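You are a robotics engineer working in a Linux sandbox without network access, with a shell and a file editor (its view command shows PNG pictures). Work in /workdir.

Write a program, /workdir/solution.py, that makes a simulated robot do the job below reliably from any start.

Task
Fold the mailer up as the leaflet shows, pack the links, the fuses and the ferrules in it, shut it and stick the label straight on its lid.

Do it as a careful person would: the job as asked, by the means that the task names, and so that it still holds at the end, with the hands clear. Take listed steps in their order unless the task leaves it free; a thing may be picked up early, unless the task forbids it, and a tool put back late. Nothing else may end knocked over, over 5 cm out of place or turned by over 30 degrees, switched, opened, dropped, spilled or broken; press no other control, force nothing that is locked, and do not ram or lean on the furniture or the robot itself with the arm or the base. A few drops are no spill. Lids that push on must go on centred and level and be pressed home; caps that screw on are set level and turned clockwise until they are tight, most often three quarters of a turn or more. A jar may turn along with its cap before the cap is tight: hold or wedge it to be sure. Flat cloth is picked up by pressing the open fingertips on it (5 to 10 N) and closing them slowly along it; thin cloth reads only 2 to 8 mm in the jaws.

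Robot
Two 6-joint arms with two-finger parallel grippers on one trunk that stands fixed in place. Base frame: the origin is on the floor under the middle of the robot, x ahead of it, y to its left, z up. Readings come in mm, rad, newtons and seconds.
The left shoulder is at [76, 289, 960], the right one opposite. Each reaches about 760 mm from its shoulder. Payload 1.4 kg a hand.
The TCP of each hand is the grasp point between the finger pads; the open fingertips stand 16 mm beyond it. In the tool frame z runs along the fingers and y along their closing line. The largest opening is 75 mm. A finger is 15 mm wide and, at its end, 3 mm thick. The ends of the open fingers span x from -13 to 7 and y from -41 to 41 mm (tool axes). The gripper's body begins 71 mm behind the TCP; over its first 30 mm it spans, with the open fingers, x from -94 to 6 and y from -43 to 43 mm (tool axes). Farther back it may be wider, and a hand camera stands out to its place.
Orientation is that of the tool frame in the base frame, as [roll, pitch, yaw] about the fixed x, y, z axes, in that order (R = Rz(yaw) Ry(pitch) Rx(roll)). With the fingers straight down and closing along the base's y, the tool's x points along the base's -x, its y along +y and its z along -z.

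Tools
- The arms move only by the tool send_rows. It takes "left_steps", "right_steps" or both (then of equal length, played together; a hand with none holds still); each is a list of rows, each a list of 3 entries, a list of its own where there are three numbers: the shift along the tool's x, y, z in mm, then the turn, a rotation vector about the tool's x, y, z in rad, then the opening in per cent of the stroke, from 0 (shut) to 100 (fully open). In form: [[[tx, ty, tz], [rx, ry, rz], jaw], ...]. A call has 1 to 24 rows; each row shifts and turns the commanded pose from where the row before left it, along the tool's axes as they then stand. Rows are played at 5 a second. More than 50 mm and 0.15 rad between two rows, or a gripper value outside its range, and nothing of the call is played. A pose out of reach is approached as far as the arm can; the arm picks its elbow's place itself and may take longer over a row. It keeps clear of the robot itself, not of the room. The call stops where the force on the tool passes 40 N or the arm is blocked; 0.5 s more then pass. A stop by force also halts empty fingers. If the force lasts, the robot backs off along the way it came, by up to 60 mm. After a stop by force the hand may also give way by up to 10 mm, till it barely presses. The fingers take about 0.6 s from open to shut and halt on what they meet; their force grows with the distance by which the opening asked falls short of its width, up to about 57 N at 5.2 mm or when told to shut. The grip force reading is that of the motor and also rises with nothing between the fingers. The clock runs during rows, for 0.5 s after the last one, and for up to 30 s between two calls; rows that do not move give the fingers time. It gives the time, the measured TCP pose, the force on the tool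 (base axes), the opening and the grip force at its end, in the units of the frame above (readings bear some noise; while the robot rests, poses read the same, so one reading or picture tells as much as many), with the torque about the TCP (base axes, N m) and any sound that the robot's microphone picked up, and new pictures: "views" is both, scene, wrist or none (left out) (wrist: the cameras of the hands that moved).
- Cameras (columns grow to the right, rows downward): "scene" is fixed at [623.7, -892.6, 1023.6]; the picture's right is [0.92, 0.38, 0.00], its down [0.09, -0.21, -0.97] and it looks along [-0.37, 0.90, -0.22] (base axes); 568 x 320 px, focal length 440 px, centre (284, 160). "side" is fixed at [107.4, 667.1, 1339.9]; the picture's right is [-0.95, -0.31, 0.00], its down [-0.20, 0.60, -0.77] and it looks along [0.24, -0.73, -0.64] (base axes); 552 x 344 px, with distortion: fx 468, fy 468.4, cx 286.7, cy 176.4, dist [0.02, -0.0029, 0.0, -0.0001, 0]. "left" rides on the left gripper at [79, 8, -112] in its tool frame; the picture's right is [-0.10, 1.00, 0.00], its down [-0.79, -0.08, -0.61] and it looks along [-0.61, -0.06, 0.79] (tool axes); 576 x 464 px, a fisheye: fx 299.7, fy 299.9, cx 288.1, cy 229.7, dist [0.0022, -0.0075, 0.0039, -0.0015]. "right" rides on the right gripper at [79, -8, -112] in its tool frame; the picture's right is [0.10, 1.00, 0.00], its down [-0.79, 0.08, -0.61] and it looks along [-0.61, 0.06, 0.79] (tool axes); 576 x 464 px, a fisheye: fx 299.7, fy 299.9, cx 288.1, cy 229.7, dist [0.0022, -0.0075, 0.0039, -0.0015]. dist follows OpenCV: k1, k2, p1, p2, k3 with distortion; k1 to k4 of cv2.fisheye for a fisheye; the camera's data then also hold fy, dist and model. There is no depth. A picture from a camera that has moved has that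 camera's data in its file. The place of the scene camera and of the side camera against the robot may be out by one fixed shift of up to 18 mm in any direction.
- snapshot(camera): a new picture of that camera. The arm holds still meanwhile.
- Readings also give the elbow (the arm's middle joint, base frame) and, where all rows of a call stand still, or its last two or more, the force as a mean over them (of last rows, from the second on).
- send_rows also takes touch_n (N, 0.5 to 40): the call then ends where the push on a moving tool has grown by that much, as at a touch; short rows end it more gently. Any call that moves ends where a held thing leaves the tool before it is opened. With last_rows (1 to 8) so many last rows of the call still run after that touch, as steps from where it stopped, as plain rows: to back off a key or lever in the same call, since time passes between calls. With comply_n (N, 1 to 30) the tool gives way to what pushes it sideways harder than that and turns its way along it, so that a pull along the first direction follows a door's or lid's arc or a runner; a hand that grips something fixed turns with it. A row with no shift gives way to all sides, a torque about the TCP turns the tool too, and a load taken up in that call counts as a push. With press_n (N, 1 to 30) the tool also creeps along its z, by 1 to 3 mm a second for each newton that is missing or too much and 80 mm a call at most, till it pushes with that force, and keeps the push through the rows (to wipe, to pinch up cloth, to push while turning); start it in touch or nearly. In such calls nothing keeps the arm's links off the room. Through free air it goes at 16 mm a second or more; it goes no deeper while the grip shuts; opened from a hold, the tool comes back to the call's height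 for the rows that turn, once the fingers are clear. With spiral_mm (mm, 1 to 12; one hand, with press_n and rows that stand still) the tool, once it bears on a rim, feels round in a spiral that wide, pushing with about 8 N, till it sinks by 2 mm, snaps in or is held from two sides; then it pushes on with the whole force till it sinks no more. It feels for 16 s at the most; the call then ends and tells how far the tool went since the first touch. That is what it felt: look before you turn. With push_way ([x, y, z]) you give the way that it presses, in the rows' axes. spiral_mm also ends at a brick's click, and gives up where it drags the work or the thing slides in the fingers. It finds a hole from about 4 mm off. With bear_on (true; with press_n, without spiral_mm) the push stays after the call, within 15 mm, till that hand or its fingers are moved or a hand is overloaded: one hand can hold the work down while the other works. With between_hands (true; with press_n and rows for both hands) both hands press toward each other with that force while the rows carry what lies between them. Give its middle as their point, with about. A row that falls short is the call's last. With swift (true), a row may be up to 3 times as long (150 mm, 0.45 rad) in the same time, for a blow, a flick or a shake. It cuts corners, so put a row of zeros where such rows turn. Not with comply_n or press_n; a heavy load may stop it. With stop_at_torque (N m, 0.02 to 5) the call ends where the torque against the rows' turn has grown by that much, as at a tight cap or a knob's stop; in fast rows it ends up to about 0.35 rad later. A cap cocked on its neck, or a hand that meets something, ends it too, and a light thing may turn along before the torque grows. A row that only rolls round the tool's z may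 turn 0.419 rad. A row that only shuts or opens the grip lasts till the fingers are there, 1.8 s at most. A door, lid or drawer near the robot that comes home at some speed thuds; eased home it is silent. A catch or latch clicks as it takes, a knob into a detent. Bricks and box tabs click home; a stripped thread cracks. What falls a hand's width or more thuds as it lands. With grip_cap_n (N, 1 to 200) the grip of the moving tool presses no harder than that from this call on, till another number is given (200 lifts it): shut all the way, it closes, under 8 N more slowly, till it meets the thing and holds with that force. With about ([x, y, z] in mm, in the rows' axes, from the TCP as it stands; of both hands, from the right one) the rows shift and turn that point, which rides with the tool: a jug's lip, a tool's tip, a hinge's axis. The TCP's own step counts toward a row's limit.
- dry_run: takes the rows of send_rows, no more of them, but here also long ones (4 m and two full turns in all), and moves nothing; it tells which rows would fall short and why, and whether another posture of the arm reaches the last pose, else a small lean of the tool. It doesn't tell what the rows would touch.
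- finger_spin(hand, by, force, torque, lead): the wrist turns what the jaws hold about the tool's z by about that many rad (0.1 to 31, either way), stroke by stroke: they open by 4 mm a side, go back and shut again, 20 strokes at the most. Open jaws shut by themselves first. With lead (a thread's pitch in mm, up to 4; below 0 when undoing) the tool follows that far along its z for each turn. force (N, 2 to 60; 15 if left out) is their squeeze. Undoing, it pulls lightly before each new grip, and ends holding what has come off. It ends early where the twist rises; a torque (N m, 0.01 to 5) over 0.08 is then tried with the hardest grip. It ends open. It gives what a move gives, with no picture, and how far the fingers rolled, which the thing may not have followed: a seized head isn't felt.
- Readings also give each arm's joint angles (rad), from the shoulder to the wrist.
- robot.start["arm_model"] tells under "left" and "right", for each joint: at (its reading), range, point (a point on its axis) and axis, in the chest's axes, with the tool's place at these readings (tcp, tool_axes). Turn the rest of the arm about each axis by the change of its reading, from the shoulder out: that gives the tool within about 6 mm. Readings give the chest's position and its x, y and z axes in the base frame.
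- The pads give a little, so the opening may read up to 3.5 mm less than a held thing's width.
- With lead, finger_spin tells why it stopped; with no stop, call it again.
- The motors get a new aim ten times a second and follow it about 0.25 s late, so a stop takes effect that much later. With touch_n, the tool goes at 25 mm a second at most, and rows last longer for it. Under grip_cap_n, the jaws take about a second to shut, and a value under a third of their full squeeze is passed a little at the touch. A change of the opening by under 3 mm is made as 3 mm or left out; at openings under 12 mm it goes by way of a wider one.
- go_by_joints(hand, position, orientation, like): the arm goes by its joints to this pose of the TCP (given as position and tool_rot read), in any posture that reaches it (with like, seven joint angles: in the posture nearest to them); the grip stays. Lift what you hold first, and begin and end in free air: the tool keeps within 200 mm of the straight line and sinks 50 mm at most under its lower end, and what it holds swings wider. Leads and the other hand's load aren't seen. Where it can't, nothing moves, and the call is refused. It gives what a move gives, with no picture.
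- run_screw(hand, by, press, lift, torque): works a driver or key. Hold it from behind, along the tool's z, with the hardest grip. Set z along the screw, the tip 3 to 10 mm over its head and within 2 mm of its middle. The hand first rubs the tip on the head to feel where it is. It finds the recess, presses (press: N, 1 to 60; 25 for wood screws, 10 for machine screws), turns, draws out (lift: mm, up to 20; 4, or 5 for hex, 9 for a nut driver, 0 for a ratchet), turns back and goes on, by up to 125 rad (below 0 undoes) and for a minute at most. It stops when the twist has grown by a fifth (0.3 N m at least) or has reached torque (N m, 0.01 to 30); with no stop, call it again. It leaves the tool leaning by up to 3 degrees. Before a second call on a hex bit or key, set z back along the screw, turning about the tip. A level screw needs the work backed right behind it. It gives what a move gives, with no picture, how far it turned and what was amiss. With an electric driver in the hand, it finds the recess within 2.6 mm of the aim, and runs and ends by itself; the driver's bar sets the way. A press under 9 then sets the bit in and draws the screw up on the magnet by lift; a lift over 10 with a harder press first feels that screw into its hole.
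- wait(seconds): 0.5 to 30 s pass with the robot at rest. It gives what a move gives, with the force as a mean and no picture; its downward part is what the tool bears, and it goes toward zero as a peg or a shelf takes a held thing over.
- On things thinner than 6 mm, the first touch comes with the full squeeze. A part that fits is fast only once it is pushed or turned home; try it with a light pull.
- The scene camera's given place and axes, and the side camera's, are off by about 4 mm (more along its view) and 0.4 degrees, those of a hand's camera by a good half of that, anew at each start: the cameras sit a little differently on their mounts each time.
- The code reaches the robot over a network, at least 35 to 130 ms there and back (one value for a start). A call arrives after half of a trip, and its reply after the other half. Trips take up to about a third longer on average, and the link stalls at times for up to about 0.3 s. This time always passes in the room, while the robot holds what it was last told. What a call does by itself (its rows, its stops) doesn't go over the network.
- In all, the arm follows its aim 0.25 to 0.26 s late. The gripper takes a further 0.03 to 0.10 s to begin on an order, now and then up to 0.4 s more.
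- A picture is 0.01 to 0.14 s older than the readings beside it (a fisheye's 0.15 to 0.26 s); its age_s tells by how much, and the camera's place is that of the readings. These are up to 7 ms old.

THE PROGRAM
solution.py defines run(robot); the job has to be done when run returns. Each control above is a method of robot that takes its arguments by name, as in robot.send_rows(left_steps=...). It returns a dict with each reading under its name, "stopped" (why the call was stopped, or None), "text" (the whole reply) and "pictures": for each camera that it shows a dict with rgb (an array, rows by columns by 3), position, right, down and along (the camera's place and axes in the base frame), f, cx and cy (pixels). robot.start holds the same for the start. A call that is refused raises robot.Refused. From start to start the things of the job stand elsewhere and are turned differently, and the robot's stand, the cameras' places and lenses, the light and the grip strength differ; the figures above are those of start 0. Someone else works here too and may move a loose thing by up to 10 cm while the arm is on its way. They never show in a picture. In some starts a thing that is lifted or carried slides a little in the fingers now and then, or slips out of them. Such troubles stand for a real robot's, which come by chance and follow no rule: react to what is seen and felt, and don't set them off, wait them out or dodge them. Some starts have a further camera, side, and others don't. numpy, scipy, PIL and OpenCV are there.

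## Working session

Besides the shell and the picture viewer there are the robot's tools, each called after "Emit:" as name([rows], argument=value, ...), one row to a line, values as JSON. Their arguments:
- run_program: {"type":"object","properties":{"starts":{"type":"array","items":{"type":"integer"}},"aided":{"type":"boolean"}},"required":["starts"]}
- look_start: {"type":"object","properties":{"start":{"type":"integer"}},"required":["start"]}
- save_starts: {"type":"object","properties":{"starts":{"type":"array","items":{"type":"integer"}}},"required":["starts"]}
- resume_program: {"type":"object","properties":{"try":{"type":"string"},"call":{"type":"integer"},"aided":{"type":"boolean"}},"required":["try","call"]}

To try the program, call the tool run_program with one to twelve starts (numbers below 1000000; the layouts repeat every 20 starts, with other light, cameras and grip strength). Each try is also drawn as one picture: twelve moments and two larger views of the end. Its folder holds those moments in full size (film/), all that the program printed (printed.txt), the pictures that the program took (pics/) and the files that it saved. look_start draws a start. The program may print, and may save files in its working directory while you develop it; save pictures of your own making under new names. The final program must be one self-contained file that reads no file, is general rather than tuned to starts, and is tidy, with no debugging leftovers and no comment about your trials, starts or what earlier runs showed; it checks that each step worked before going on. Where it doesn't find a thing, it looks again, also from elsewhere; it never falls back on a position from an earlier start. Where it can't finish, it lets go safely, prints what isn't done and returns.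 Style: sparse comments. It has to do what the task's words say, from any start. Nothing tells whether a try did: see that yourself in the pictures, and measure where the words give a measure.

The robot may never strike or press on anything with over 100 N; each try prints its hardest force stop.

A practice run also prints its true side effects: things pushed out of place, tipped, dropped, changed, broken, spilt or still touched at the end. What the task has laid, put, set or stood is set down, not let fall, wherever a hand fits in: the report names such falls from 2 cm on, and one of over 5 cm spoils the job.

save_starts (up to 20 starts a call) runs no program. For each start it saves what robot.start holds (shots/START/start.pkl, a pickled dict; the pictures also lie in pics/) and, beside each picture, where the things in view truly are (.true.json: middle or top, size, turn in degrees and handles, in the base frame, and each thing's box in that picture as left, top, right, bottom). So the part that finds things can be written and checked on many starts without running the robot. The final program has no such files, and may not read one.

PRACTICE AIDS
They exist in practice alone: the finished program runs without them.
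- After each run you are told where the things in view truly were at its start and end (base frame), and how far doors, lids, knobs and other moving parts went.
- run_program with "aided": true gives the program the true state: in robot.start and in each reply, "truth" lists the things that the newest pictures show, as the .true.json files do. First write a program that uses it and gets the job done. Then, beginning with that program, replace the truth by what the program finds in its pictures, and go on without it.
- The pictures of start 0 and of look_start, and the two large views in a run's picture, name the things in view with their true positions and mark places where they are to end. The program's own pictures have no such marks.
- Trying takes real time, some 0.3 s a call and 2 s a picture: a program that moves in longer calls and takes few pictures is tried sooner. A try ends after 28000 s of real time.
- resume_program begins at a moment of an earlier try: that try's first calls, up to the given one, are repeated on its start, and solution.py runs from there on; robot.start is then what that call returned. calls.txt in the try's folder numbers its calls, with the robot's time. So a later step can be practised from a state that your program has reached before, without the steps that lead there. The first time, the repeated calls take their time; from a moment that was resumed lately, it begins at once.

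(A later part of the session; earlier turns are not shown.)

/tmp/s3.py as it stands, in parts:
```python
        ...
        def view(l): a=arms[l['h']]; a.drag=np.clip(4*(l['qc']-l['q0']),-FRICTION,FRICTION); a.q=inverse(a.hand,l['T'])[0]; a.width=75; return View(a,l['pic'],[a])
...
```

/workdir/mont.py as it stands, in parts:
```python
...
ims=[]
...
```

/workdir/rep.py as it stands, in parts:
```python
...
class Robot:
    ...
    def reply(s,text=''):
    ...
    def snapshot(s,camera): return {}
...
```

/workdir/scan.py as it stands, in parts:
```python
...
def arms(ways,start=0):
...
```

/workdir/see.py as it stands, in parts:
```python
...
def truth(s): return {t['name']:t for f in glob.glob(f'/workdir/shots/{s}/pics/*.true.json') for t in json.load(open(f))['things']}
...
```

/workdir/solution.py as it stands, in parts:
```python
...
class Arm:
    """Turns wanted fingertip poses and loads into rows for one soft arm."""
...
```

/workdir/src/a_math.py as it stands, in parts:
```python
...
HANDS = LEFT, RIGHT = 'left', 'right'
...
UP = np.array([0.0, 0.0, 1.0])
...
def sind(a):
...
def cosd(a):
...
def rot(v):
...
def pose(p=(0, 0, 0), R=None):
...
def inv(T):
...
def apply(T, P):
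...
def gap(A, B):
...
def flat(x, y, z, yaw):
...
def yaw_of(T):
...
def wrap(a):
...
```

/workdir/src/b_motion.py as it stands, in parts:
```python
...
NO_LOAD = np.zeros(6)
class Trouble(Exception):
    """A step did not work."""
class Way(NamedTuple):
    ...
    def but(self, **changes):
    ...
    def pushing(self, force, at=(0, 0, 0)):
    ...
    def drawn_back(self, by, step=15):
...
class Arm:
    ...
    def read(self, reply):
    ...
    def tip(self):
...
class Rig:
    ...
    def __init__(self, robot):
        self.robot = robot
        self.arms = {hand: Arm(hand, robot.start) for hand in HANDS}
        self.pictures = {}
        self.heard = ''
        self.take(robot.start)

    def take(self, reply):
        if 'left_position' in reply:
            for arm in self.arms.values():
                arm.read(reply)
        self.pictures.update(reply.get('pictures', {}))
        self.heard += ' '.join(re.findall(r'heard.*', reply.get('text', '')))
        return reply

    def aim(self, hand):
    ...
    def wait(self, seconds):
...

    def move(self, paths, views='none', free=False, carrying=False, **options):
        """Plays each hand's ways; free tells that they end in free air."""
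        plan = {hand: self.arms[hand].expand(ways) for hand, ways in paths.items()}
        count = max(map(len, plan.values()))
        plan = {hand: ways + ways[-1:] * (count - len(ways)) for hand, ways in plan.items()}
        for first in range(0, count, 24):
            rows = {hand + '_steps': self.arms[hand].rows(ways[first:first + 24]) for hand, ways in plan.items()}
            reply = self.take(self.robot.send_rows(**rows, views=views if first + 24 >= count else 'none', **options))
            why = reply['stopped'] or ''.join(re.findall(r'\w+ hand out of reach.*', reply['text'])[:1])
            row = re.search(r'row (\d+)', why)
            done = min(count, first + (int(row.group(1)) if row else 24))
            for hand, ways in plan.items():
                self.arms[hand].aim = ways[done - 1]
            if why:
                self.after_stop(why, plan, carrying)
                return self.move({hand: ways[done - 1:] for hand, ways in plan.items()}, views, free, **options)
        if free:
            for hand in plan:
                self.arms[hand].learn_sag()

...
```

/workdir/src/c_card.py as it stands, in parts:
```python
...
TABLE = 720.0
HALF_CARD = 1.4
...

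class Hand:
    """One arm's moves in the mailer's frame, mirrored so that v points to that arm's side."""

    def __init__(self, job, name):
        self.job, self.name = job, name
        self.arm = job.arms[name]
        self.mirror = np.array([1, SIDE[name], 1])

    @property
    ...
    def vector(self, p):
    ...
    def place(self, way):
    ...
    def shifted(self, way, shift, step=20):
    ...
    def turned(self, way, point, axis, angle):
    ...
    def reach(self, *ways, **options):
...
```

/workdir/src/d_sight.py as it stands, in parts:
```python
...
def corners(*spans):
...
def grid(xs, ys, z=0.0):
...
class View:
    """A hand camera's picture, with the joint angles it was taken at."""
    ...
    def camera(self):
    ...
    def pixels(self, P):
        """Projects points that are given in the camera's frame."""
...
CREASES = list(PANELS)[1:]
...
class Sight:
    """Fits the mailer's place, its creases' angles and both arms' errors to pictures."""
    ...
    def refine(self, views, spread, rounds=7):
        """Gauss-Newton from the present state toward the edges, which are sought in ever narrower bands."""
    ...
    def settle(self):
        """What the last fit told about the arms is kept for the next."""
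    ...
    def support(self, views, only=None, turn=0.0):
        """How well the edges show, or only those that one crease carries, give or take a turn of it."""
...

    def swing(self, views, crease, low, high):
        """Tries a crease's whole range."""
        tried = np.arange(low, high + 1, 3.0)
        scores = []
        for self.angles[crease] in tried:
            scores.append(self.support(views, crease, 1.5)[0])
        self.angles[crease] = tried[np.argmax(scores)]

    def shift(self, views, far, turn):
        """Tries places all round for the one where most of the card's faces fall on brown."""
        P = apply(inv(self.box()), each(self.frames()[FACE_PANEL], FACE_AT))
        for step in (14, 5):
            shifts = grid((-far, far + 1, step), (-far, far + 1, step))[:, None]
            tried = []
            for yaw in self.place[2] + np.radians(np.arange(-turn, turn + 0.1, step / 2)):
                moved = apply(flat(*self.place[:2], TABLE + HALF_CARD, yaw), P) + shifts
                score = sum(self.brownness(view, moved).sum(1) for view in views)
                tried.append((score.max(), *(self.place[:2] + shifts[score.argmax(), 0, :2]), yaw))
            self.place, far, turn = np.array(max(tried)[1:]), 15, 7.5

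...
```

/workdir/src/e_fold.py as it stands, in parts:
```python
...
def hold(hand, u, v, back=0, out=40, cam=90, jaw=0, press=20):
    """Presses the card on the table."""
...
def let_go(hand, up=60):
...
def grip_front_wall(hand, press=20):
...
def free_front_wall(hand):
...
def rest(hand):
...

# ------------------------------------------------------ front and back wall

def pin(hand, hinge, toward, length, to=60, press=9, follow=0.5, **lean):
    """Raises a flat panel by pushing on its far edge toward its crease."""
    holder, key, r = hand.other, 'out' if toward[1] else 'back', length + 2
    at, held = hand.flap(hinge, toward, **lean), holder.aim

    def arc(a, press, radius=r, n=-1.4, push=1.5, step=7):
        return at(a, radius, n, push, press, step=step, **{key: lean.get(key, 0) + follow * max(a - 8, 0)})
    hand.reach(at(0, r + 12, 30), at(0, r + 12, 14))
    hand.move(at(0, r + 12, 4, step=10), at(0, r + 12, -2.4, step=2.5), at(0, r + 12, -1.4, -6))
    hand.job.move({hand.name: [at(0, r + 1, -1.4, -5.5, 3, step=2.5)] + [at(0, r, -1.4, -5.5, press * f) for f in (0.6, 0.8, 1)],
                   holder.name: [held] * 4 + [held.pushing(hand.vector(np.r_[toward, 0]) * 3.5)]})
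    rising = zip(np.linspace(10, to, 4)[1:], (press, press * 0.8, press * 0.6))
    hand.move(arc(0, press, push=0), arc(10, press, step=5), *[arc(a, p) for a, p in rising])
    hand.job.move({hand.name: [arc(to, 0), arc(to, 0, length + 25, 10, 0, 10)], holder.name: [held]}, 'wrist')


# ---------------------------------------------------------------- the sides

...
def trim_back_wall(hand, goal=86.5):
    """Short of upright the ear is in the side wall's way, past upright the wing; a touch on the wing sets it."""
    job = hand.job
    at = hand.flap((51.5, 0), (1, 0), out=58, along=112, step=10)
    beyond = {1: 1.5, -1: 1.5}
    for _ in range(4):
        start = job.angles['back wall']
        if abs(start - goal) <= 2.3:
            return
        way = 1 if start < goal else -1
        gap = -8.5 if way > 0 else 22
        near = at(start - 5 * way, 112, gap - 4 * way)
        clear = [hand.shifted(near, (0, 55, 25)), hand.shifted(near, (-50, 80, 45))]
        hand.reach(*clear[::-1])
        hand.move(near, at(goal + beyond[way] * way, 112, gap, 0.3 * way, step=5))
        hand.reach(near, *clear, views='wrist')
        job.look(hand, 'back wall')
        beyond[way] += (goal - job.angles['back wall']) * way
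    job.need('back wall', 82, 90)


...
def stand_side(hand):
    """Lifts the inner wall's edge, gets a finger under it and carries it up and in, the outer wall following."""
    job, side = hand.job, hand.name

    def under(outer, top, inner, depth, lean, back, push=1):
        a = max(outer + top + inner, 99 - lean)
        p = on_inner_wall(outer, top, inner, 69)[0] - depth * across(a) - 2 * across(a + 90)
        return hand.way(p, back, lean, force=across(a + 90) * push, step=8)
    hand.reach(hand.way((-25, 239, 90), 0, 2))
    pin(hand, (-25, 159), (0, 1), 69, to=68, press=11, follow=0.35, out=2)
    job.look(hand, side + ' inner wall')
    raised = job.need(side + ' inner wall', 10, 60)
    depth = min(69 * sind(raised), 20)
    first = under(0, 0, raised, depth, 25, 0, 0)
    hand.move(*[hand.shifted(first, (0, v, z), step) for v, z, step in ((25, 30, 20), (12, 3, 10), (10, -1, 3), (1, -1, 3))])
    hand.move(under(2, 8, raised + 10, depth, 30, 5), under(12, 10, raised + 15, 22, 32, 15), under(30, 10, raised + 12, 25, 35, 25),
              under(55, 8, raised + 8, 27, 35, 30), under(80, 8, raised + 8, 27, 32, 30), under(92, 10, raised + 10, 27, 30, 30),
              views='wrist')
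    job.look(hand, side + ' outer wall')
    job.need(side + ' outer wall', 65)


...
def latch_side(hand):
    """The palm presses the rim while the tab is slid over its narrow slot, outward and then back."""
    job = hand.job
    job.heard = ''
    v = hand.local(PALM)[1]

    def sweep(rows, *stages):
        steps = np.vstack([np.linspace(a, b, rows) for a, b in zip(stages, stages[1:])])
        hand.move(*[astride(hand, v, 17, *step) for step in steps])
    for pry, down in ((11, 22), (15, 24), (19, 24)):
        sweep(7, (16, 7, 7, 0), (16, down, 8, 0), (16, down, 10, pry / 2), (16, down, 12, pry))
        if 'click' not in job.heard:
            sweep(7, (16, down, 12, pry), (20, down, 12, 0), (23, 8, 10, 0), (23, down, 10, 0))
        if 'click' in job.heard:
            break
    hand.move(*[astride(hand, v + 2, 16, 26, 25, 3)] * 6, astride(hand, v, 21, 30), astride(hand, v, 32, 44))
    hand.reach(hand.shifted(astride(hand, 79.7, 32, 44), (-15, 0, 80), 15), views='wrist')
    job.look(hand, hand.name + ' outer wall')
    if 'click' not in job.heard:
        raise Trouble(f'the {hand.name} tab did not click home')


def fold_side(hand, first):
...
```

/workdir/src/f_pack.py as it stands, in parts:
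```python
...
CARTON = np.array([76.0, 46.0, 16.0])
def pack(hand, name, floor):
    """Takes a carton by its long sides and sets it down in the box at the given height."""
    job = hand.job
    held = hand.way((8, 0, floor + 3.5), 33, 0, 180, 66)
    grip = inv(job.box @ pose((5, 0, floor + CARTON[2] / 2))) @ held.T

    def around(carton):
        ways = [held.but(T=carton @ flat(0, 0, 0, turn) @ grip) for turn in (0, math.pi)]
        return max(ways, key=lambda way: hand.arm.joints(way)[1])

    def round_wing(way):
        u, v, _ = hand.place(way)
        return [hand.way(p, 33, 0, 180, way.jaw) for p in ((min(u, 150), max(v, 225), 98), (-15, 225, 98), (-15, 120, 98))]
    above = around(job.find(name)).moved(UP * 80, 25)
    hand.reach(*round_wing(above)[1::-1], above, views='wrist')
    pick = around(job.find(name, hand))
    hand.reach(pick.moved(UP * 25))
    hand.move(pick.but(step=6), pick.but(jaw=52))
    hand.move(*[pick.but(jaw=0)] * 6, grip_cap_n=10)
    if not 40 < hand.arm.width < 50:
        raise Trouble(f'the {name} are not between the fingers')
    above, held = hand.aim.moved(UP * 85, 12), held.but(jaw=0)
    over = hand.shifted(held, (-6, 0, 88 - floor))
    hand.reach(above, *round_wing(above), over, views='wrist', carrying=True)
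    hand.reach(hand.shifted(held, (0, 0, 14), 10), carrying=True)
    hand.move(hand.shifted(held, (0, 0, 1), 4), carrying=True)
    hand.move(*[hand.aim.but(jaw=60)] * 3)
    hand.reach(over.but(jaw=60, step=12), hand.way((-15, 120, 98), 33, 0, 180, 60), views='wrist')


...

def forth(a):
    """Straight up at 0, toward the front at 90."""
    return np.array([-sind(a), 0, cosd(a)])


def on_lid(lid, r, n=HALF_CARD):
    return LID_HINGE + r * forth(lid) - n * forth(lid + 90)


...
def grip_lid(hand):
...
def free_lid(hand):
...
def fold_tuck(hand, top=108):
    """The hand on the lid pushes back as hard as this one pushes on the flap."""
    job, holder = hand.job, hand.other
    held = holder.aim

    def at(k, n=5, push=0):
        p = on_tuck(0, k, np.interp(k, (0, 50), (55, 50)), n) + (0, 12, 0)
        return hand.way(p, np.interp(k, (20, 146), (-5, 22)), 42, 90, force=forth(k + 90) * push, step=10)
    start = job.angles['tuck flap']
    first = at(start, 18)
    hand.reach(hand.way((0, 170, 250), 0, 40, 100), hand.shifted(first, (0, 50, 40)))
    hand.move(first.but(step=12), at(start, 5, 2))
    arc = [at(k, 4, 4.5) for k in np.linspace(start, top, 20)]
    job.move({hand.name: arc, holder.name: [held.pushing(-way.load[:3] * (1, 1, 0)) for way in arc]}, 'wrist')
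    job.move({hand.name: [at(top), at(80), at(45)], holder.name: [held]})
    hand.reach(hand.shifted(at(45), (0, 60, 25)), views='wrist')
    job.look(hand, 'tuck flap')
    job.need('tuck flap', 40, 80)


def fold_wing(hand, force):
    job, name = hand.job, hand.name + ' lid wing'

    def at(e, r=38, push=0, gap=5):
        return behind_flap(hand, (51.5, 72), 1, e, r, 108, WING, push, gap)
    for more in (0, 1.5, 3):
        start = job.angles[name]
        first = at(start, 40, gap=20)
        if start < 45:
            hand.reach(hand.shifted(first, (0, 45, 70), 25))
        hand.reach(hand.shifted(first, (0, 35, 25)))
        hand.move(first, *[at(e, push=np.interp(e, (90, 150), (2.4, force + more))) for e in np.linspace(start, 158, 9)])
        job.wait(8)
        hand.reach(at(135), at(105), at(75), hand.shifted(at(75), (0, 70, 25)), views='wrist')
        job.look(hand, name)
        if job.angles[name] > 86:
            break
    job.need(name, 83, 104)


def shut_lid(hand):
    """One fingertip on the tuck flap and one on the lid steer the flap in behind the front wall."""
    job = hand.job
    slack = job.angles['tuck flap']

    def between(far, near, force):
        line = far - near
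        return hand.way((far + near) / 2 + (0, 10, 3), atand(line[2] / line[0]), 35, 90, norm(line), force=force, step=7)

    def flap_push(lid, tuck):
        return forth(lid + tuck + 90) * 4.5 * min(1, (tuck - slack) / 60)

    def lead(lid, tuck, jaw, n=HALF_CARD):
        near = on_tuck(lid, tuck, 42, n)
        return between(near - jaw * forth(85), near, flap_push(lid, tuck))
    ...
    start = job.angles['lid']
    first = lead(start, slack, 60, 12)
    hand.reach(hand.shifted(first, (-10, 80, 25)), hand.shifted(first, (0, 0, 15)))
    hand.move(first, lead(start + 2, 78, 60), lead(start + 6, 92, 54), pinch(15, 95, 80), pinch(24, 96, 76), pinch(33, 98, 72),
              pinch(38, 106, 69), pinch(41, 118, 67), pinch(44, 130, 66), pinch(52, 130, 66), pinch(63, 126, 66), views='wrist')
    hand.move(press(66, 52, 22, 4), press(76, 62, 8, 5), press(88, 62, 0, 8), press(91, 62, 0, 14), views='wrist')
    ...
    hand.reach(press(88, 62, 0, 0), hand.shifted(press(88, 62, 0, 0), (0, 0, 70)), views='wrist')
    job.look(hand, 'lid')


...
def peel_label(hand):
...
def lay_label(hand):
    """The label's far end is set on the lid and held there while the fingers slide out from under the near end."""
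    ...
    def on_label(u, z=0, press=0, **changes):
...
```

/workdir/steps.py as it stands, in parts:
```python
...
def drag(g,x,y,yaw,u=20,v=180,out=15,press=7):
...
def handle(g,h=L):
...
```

```bash
cd /workdir
python3 - <<'E'
p='/workdir/src/e_fold.py'; s=open(p).read()
s=s.replace("""# ------------------------------------------------------ front and back wall
""","""def drag(job, goal, u, v, back, out):
    \"\"\"Both hands press on the card and slide it to the goal.\"\"\"
    def ways(z, **changes):
        return {name: hand.way((u, v, z), back, out, 180, **changes) for name, hand in job.hands.items()}

    def there():
        off = gap(job.box, goal)
        return norm(off[:2]) < 7 and abs(off[5]) < math.radians(2.5)
    if there():
        return
    job.approach(lambda: together(ways(100), ways(45)))
    job.move(together(ways(12), ways(0, step=4), ways(1.4, force=(0, 0, -7))))
    for _ in range(4):
        slides = {name: (job.aim(name), goal @ inv(job.box) @ job.aim(name).T) for name in HANDS}
        shifts = {name: end[:3, 3] - way.T[:3, 3] for name, (way, end) in slides.items()}
        rows = max(map(norm, shifts.values())) / 9
        paths = {}
        for name, (way, end) in slides.items():
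            pulling = way.pushing(shifts[name] / max(norm(shifts[name]), 8) * 3.5)
            paths[name] = [pulling, pulling.but(T=end, step=max(norm(shifts[name]), 1) / rows), way.but(T=end)]
        job.move(paths)
        job.look(slid=25)
        if there():
            break
    job.move({name: [job.aim(name).but(load=NO_LOAD), job.aim(name).moved(UP * 70)] for name in HANDS}, free=True)
    job.look()


def together(*stages):
    return {name: [stage[name] for stage in stages] for name in HANDS}


# ------------------------------------------------------ front and back wall
""")
s=s.replace("""holder.name: [held]}, 'wrist')


""","""holder.name: [held]})


def hold_side(hand):
    hold(hand, -5, 155, out=44, jaw=68, press=30)


def take_ear(hand):
    \"\"\"Raises the back ear and takes it as a handle.\"\"\"
    job, holder, ear = hand.job, hand.other, hand.name + ' back ear'
    if job.angles[ear] < 15:
        job.approach(lambda: {hand.name: [hand.way((84, 141, 90), 4, 2)], holder.name: [holder.way((88, 30, 90), 10, 40, 150)]})
        hold(holder, 88, 30, 10, 40, 150)
        for _ in range(3):
            pin(hand, (84, 79.9), (0, 1), 47, to=50, back=4, out=2)
            job.look({ear: 22})
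            if job.angles[ear] > 14:
                break
        let_go(holder)
        job.need(ear, 14)
    if job.angles['front wall'] < 12:
        hold(holder, -73, 60, -5, 36, 102, press=18)
    else:
        hold_side(holder)
    at = hand.flap((92, 79.9), (0, 1), out=45, back=-24, step=8, jaw=40, pad=1)
    hand.reach(at(0, 62, 45, step=20), at(0, 62, 20))
    hand.move(at(0, 60, 3), at(0, 44, 2, step=5))
    hand.move(*[at(a, r, -1.4, 1.5) for a, r in ((14, 41), (30, 37), (45, 32), (45, 26))],
              at(45, 26, -1.4, jaw=3), *[at(45, 26, jaw=0)] * 3, grip_cap_n=35)
    return hand.aim.but(T=hand.arm.tip())


def crease_walls(hand):
    \"\"\"By the ear the card is tipped up round the front crease, and then the back wall round its own.\"\"\"
    job, holder = hand.job, hand.other
    grip = take_ear(hand)

    def lifted(u, a, push=0.0):
        return hand.turned(grip, (u, 0, 0), (0, -1, 0), a).but(step=12).pushing(hand.vector(forth(a)) * push)
    if job.angles['front wall'] < 12:
        hand.move(*[lifted(-51.5, a, 1.5) for a in (15, 30, 45, 57)])
        job.wait(6)
        hand.move(lifted(-51.5, 42, 0.5), lifted(-51.5, 28))
        holder.move(holder.aim.but(load=NO_LOAD), holder.shifted(holder.aim, (-10, 25, 50)))
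        job.move({hand.name: [lifted(-51.5, 14), grip], holder.name: [holder.way((-60, 140, 80), 0, 45, 95)]})
        job.look({'front wall': 26, hand.name + ' back ear': 42})
        hold_side(holder)
    hand.move(*[lifted(51.5, a, 0.5) for a in (15, 30, 45, 65)])
    job.wait(5)
    down = lifted(51.5, 27)
    hand.move(lifted(51.5, 42, 0.5), down, down.but(jaw=30))
    hand.reach(hand.aim.drawn_back(50), hand.way((120, 185, 150), 20, 55))
    job.look({'back wall': 28, hand.name + ' back ear': 24})


def overfold(hand, at, end):
    \"\"\"Card springs far back, so a wall is pressed well past upright and kept there a while.\"\"\"
    hand.move(*[at(a, step=8).pushing(hand.vector((-0.2 * end, 0, -1)) * press) for a, press in ((146, 8.5), (154, 14))])
    hand.job.wait(8)


def raise_back_wall(hand):
    job = hand.job
    flap = hand.flap((51.5, 0), (1, 0), along=48, step=15)

    def at(a, r=57, out=45, push=0, **changes):
        return flap(a, r, -4, push, out=out, back=np.interp(a, (35, 80, 115, 140), (30, 0, 0, -16)), **changes)
    start = job.need('back wall', 15)
    arc = ((45, 183, 64, 1), (65, 174, 64, 1), (80, 155, 60, 1), (100, 130, 50, 1.5), (120, 108, 45, 1.8))
    hand.reach(at(start + 12, 190, 58, along=125), at(start - 14, 188, 62, along=108))
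    hand.move(at(start - 14, 188, 64), at(start, 187, 64, 0.5), *[at(*stage) for stage in arc if stage[0] > start + 5],
              at(130, 80, 45, 2.5, step=8), at(140, 57, 45, 3.6, step=8))
    overfold(hand, at, 1)
    hand.move(at(136, 62), at(118, 100, 50), at(98, 135, 60), at(74, 140, 60))
    hand.reach(at(66, 140, 60, along=160), rest(hand))
    job.look({'back wall': 88, 'left back ear': -20, 'right back ear': -20})


def raise_front_wall(hand):
    \"\"\"The finger's face takes the wall's raised edge and carries it round.\"\"\"
    job = hand.job
    start = job.need('front wall', 8)
    flap = hand.flap((-51.5, -35), (-1, 0), cam=90, step=7)
    deep = min(71 * sind(start), 15)
    half = 2 + 0.156 * deep

    def on_edge(a, push=2.5, press=4, away=0, **changes):
        back = np.interp(a, (20, 55), (2, 14))
        w = a + back
        r, n = (71 - deep * sind(w) + half * cosd(w), -1.4 - deep * cosd(w) - half * sind(w)) if w < 99 else (71 - deep, -4)
        return flap(a, r + away, n, push, press * np.clip((69 - w) / 60, 0, 1), back=back, out=np.interp(a, (15, 50), (0, 22)), **changes)

    def at(a, push=0, step=10):
        return flap(a, 57, -4, push, along=10, back=8, out=25, step=step)
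    first = on_edge(start, 0, 0, 10)
    hand.reach(hand.way((-30, 200, 130), 0, 20, 130), hand.way((-110, 150, 110), 2, 0, 90), first.moved(UP * (30 + deep), 25))
    hand.move(first.moved(UP * 5, 10), first.but(step=2.5), on_edge(start, 0, 2, 1, step=2.5),
              *[on_edge(a) for a in (start + 1, 35, 50, 70, 90) if a > start], at(100, 2.7), at(118, 2.8), at(140, 3.4))
    overfold(hand, at, -1)
    hand.move(*[at(a) for a in (140, 120, 100, 80, 70)])
    hand.reach(hand.shifted(at(68), (0, 0, 70)), hand.way((-70, 130, 140), 5, 30, 100), rest(hand))
    job.look({'front wall': 88, 'left front ear': -20, 'right front ear': -20})


""")
s=s.replace(", views='wrist')",")").replace(",\n              views='wrist')",")")
s=s.replace("job.look(hand, name)\n    job.need(name, 80, 110)","job.look({name: 92})\n    job.need(name, 80, 110)")
s=s.replace("job.look(hand, 'back wall')","job.look({'back wall': goal})")
s=s.replace("job.look(hand, side + ' inner wall')","job.look({side + ' inner wall': 25})")
s=s.replace("job.look(hand, side + ' outer wall')","job.look({side + ' outer wall': 85, side + ' wall top': 12, side + ' inner wall': 38})")
s=s.replace("    job.look(hand, hand.name + ' outer wall')","    job.look({hand.name + ' outer wall': 90, hand.name + ' wall top': 85, hand.name + ' inner wall': 95})")
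open(p,'w').write(s)
p='/workdir/src/f_pack.py'; s=open(p).read()
s=s.replace(", views='wrist')",")").replace(", views='wrist',",",").replace(", 'wrist')",")")
s=s.replace("job.look(hand, 'tuck flap')","job.look({'tuck flap': 57})").replace("job.look(hand, name)","job.look({name: 92})").replace("job.look(hand, 'lid')","job.look({'lid': 91, 'tuck flap': 92})")
a=s.index("def forth(a):"); b=s.index("def on_lid"); forth=s[a:b]; s=s[:a]+s[b:]
s=s.replace("""    helper.move(on_label(-28, press=6, step=6))
    let_go(helper)""","""    for u in (9, -9, -27):
        helper.move(helper.aim.moved(UP * 9, 10), on_label(u, 9, step=10), on_label(u, step=4), *[on_label(u, press=7)] * 2)
    let_go(helper)""")
open(p,'w').write(s)
p='/workdir/src/c_card.py'; s=open(p).read()
s=s.replace("class Hand:",forth+"class Hand:")
open(p,'w').write(s)
p='/workdir/src/b_motion.py'; s=open(p).read()
s=s.replace("def move(self, paths, views='none', free=False,","def move(self, paths, free=False,").replace("views=views if first + 24 >= count else 'none', ","views='none', ").replace("plan.items()}, views, free,","plan.items()}, free,")
s=s.replace("        self.pictures = {}\n","").replace("        self.pictures.update(reply.get('pictures', {}))\n","").replace("""        if 'left_position' in reply:
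            for arm in self.arms.values():
                arm.read(reply)
""","""        for arm in self.arms.values():
            arm.read(reply)
""")
open(p,'w').write(s)
p='/workdir/src/d_sight.py'; s=open(p).read()
s=s.replace("    def shift(self, views, far, turn):","""    def track(self, views, expected, slid):
        \"\"\"Follows the mailer; the creases in expected may stand anywhere, the others about as before.\"\"\"
        moved = [CREASES.index(name) for name in expected]
        self.angles[moved] = list(expected.values())
        spread = np.r_[slid, slid, slid / 170, np.where(abs(self.angles) > 4, 3.0, 1.0)]
        if moved:
            spread[3:][moved] = 20
            self.refine(views, spread, 5)
            self.angles[moved] = list(expected.values())
            self.margins = {CREASES[crease]: self.swing(views, crease) for crease in moved}
            spread[3:][moved] = 4
        self.refine(views, spread)

    def shift(self, views, far, turn):""")
s=s.replace("""    def swing(self, views, crease, low, high):
        \"\"\"Tries a crease's whole range.\"\"\"
        tried = np.arange(low, high + 1, 3.0)
        scores = []
        for self.angles[crease] in tried:
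            scores.append(self.support(views, crease, 1.5)[0])
        self.angles[crease] = tried[np.argmax(scores)]
""","""    def swing(self, views, crease):
        \"\"\"Tries a crease's whole range; tells by how much the best angle beats those far from it.\"\"\"
        tried = np.arange(-42 if 'ear' in CREASES[crease] else -6, 125, 3.0)
        scores = -0.03 * abs(tried - self.angles[crease])
        for k, self.angles[crease] in enumerate(tried):
            scores[k] += self.support(views, crease, 1.5)[0]
        self.angles[crease] = tried[scores.argmax()]
        return scores.max() - scores[abs(tried - self.angles[crease]) > 13].max()
""")
open(p,'w').write(s)
E
cat > src/g_run.py <<'E'


# ----------------------------------------------------------------- the job

class Job(Rig):
    """The robot together with what it knows of the table."""

    def __init__(self, robot):
        super().__init__(robot)
        self.hands = {name: Hand(self, name) for name in HANDS}
        self.sight = Sight(self.arms.values())
        self.sight.place[0] = 350
        self.things = {}

    @property
    def box(self):
        return self.sight.box()

    @property
    def angles(self):
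        return dict(zip(CREASES, self.sight.angles))

    def need(self, name, low, high=180):
        angle = self.angles[name]
        if not low <= angle <= high:
            raise Trouble(f'the {name} stands at {angle:.0f} degrees')
        return angle

    def views(self, hands=HANDS):
        return [View(self.arms[hand], self.robot.snapshot(camera=hand)['pictures'][hand], self.arms.values()) for hand in hands]

    def keeping_aims(self, fit, *arguments):
        """A fit changes where the hands are thought to be; they are not to move for that."""
        before = {hand: arm.tip() for hand, arm in self.arms.items()}
        result = fit(*arguments)
        for hand, arm in self.arms.items():
            arm.aim = arm.aim.but(T=arm.tip() @ inv(before[hand]) @ arm.aim.T)
        return result

    def look(self, expected=None, slid=6):
        self.keeping_aims(self.sight.track, self.views(), expected or {}, slid)
        self.sight.settle()

    def approach(self, paths):
        """Goes to the mailer, and again if it is found to have moved meanwhile."""
        for _ in range(3):
            before = self.box
            self.move(paths(), free=True)
            self.look()
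            if norm(gap(before, self.box)[:3]) < 10:
                return

    def survey(self):
        """Finds the flat card, and learns the arms' errors from several views of it."""
        sight, seen = self.sight, []
        stands = (((-10, 150, 215), 0, 0, 180), ((10, 125, 125), 35, 0, 180), ((50, 140, 125), 0, 42, 170), ((30, 130, 110), 0, 35, 90))
        room = {name: [hand.way(*stand) for stand in stands] for name, hand in self.hands.items()}
        for k in range(len(stands)):
            self.move({name: [ways[k]] for name, ways in room.items()}, free=True)
            seen += self.views()
            if k == 0:
                sight.shift(seen, 154, 49)
            self.keeping_aims(sight.refine, seen, np.r_[20, 20, 0.1, np.full(len(CREASES), 0.5)])
        sight.settle()
        return seen


def fold_walls(job):
    left, right = job.hands.values()
    x, y = job.box[0, 3], job.spot_y
    drag(job, flat(np.clip(x, 305, 365), y, TABLE + HALF_CARD, math.radians(8)), np.clip(380 - x, -85, 85), 108, 5, 22)
    crease_walls(left)
    raise_back_wall(left)
    job.need('back wall', 75)
    goal = flat(372, y, TABLE + HALF_CARD, 0)
    let_go(right)
    drag(job, goal, 0, 180, 3, 15)
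    hold_side(right)
    raise_front_wall(left)
    job.need('front wall', 75)
    let_go(right)
    right.reach(rest(right))


def fold_sides(job):
    left, right = job.hands.values()
    fold_side(right, True)
    fold_side(left, False)


def pack_all(job):
    for k, name in enumerate(('links', 'fuses', 'ferrules')):
        pack(job.hands[RIGHT], name, HALF_CARD + CARTON[2] * k)
    job.hands[RIGHT].reach(rest(job.hands[RIGHT]))
    job.look()


def shut(job):
    left, right = job.hands.values()
    grip_lid(left)
    fold_tuck(right)
    fold_wing(right, 2.4)
    right.reach(rest(right))
    free_lid(left)
    grip_front_wall(right)
    fold_wing(left, 3.8)
    left.reach(rest(left))
    free_front_wall(right)
    job.look()
    shut_lid(right)
    job.need('lid', 86)


def stick_label(job):
    left, right = job.hands.values()
    right.reach(rest(right))
    peel_label(left)
    lay_label(left)
    right.reach(rest(right))
    job.look()
E
grep -n "views\|'wrist'" src/[cef]*.py | head
```

```text
(no output)
```

```bash
cd /workdir && ls runs/099_start16/pics | grep png | tr '\n' ' '; P=runs/087_start16/pics; Q=runs/099_start16/pics; python3 mont.py v/a.png 3 0.95 - 0 $P/197_right.png $P/208_right.png $P/219_right.png $(ls $Q/*left.png | head -3)
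```

```text
295_left.png 297_left.png 298_left.png 299_left.png 300_left.png 301_left.png 302_left.png 303_left.png 304_left.png 305_left.png 306_left.png 307_scene.png 309_left.png 310_right.png 311_scene.png 
```

View /workdir/v/a.png

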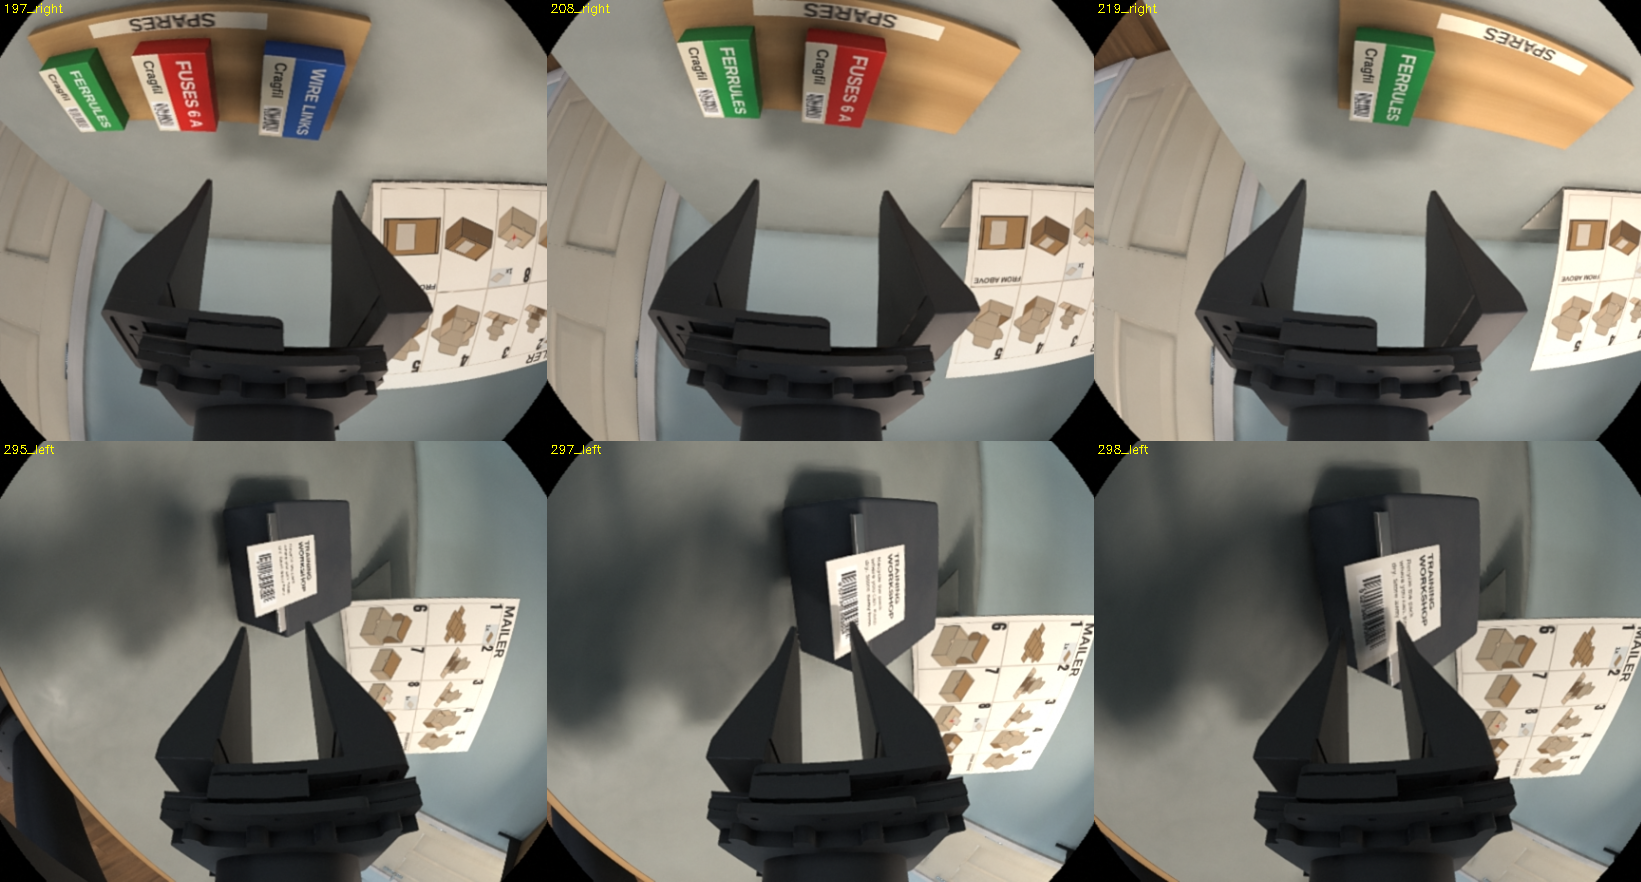

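```bash
cd /workdir && cat > /tmp/lf.py <<'E'
import cv2,numpy as np
ims=[]
for s,c,(x,y) in ((3,'left',(238,328)),(16,'left',(240,335)),(17,'left',(245,335)),(13,'left',(235,322)),(11,'left',(238,345)),(1,'left',(238,340)),(14,'left',(240,335))):
    im=cv2.imread(f'shots/{s}/pics/000_{c}.png')[y-25:y+25,x-30:x+30][::-1,::-1]; ims.append(cv2.resize(im,None,fx=5,fy=5,interpolation=cv2.INTER_CUBIC))
im=cv2.imread('runs/087_start16/pics/197_right.png')[200:300,375:495][::-1,::-1]; ims.append(cv2.resize(im,None,fx=2.5,fy=2.5,interpolation=cv2.INTER_CUBIC))
cv2.imwrite('v/a.png',np.vstack([np.hstack(ims[:4]),np.hstack(ims[4:])]))
E
python3 /tmp/lf.py
```

```text
(no output)
```

View /workdir/v/a.png

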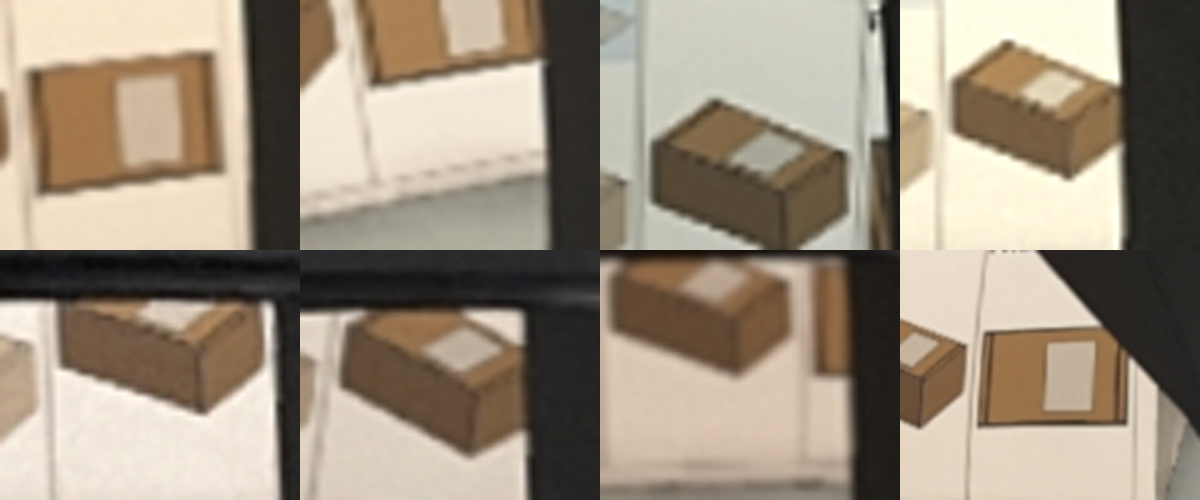

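```bash
cd /workdir && cat >> src/d_sight.py <<'E'


CARTON = np.array([76.0, 46.0, 16.0])
CARTON_TOP = TABLE + 25
PRINTED = 27.0
COLOURS = {'links': 2, 'fuses': 0, 'ferrules': 1}
LABEL = np.array([75.0, 55.0])
FEEDER_TOP = TABLE + 75


def tone_at(view, tone, P):
    Q = apply(inv(view.camera()), P)
    at = view.pixels(Q)
    return np.where(view.at(view.free, at) > norm(Q, axis=-1), view.at(tone, at), 0.4)


def find_patch(view, tone, size, top, thick=0):
    """The pose of the level rectangle in which the tone is high, and how clearly it shows (up to 1)."""
    def border(grow):
        P = corners(*[(-half, half) for half in np.array(size) / 2 + grow], (0, 0))[[0, 6, 24, 18]]
        return np.vstack([np.linspace(a, b, 7, endpoint=False) for a, b in zip(P, np.roll(P, 1, 0))])
    inside, ring = np.vstack([border(-2), border(-5), border(-11)]), np.vstack([border(2), border(6)])

    def best(places, yaws):
        tried = []
        for yaw in yaws:
            within, around = (places[:, None] + P @ rot(UP * yaw).T for P in (inside, ring))
            outside = np.minimum(tone_at(view, tone, around), tone_at(view, tone, around - UP * thick))
            score = tone_at(view, tone, within).mean(1) - outside.mean(1)
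            tried.append((score.max(), *places[score.argmax()], yaw))
        return max(tried)
    places = grid((240, 720, 7), (-600, 600, 7), top)
    places = places[tone_at(view, tone, places) > 0.7]
    if not len(places):
        return None, 0
    score, *place, yaw = best(places[::len(places) // 1500 + 1], np.radians(np.arange(-90, 90, 15)))
    for step in (3, 1.2, 0.5):
        span = (-3 * step, 3.1 * step, step)
        score, *place, yaw = best(grid(span, span) + place, yaw + np.radians(np.arange(*span)))
    return flat(*place, wrap(2 * yaw) / 2), score


def without_print(tone):
    return cv2.GaussianBlur(cv2.morphologyEx(tone.astype(np.float32), cv2.MORPH_CLOSE, np.ones((7, 7))), (0, 0), 1)


def colour_tone(view, name):
    own, others = view.rgb[..., COLOURS[name]], np.delete(view.rgb, COLOURS[name], 2).max(2)
    return without_print(np.clip(((own - others) / (own + others + 15) - (0.22 if name == 'fuses' else 0.04)) / 0.12, 0, 1))


def find_carton(view, name, top=CARTON_TOP):
    """A carton's top is printed in its colour but for a white strip along one side."""
    patch, score = find_patch(view, colour_tone(view, name), (CARTON[0], PRINTED), top, CARTON[2])
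    if patch is None:
        return None, 0
    strips = [apply(patch, grid((-30, 31, 6), (18, 30, 3)) * (1, side, 1)) for side in (1, -1)]
    brown = [tone_at(view, abs(view.brown) * 4, strip).mean() - tone_at(view, view.light / 400, strip).mean() for strip in strips]
    return patch @ pose((0, np.sign(brown[1] - brown[0]) * (CARTON[1] - PRINTED) / 2, -CARTON[2] / 2)), score


def find_label(view, top=FEEDER_TOP):
    white = view.rgb.min(2)
    return find_patch(view, without_print(np.clip((white / np.percentile(white, 99.7) - 0.4) / 0.4, 0, 1)), LABEL, top)


def find_thing(view, name):
    return find_label(view) if name == 'label' else find_carton(view, name)
E
sed -i '/^CARTON = np.array/,+2d; /^LABEL = np.array/d' src/f_pack.py && head -8 src/f_pack.py && cat > /tmp/s4.py <<'E'
from see import *
for s in range(20):
    st=pickle.load(open(f'shots/{s}/start.pkl','rb')); arms=[Arm(h,st) for h in HANDS]; S=Sight(arms)
    V=[View(a,st['pictures'][a.hand],arms) for a in arms]; S.place=np.array([340,0,0.]); S.shift(V,140,42); S.refine(V,np.r_[20,20,.1,[.5]*len(CREASES)])
    T=truth(s); m=T['mailer']; G=flat(*m['centre'][:2],721.4,math.radians(m['yaw']+90))@inv(S.box()); o=f'{s} {S.support(V)[0]/S.support(V)[1]:.2f}'; t0=time.time()
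    for n in ('links','fuses','ferrules','label'):
        P,sc=max((find_thing(v,n) for v in V),key=lambda r:r[1])
        if P is None: o+=' | none'; continue
        P=G@P; d=P[:2,3]-T[n]['centre'][:2]; o+=f" | {sc:.2f} {d[0]:.0f},{d[1]:.0f},{(math.degrees(yaw_of(P))-T[n]['yaw']-90*(n=='label')+90)%180-90:.0f}"
    print(o,round(time.time()-t0,1))
E
./r /tmp/s4.py
```

```text
# ----------------------------------------------------------------- packing

def pack(hand, name, floor):
    """Takes a carton by its long sides and sets it down in the box at the given height."""
    job = hand.job
    held = hand.way((8, 0, floor + 3.5), 33, 0, 180, 66)
0 0.39 | 0.89 -1,-3,-2 | 0.87 -3,-1,-2 | 0.86 -2,-4,-2 | 0.71 2,-0,-1 0.7
1 0.47 | 0.91 -1,-1,-0 | 0.89 -3,-2,-0 | 0.85 -4,-1,-0 | 0.74 4,1,0 0.9
2 0.41 | 0.94 -1,-2,-0 | 0.94 -3,-2,-1 | 0.85 -2,-1,-1 | 0.62 2,1,-0 0.7
3 0.31 | 0.74 -2,24,11 | 0.87 0,2,0 | 0.85 3,0,1 | 0.72 -2,3,1 0.8
4 0.48 | 0.79 0,-1,-2 | 0.84 0,1,0 | 0.82 3,-1,0 | 0.35 -12,-9,89 0.7
5 0.48 | 0.65 -12,-6,36 | 0.49 -9,12,-16 | 0.85 -1,-3,-0 | 0.72 1,-1,0 0.6
6 0.44 | 0.88 1,1,0 | 0.88 -0,4,1 | 0.85 2,3,2 | 0.66 -1,2,0 0.8
7 0.49 | 0.43 36,16,-65 | 0.77 -0,-1,5 | 0.84 1,1,1 | 0.37 -214,-569,-2 0.8
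8 0.42 | 0.75 0,2,2 | 0.91 2,-5,-0 | 0.86 1,2,3 | 0.64 1,0,-1 1.1
9 0.35 | none | 0.47 -13,20,-7 | 0.79 -5,2,-0 | 0.28 143,-332,4 0.4
10 0.46 | 0.88 1,-1,-1 | 0.88 -1,2,1 | 0.84 -0,1,2 | 0.60 -0,2,0 0.7
11 0.43 | 0.92 -1,1,-0 | 0.91 -0,1,-1 | 0.85 1,-1,1 | 0.72 -3,1,0 0.7
12 0.44 | 0.86 -1,-3,-1 | 0.85 -4,-1,-1 | 0.82 -4,-2,-1 | 0.78 2,-1,-1 0.6
13 0.41 | 0.61 -15,20,21 | 0.65 -16,4,-17 | 0.84 1,2,0 | 0.77 -2,2,-0 0.7
14 0.38 | 0.89 -1,-2,0 | 0.88 -4,-1,-0 | 0.89 -3,-3,-0 | 0.63 4,1,-1 0.7
15 0.46 | 0.91 -0,-1,-0 | 0.91 -2,-1,-1 | 0.81 -2,0,1 | 0.35 -8,-9,-89 0.6
16 0.44 | 0.66 -0,0,3 | 0.82 -3,2,-1 | 0.84 1,-0,1 | 0.70 -2,-1,0 0.9
17 0.47 | 0.71 -1,-2,2 | 0.83 -2,2,1 | 0.92 -0,-4,-1 | 0.72 1,0,-0 0.9
18 0.37 | 0.65 -12,0,5 | 0.82 -2,1,-2 | 0.82 -1,1,1 | 0.77 -1,1,1 0.5
19 0.47 | 0.94 0,1,1 | 0.92 -1,1,0 | 0.86 1,-1,1 | 0.72 -0,1,0 0.8
```

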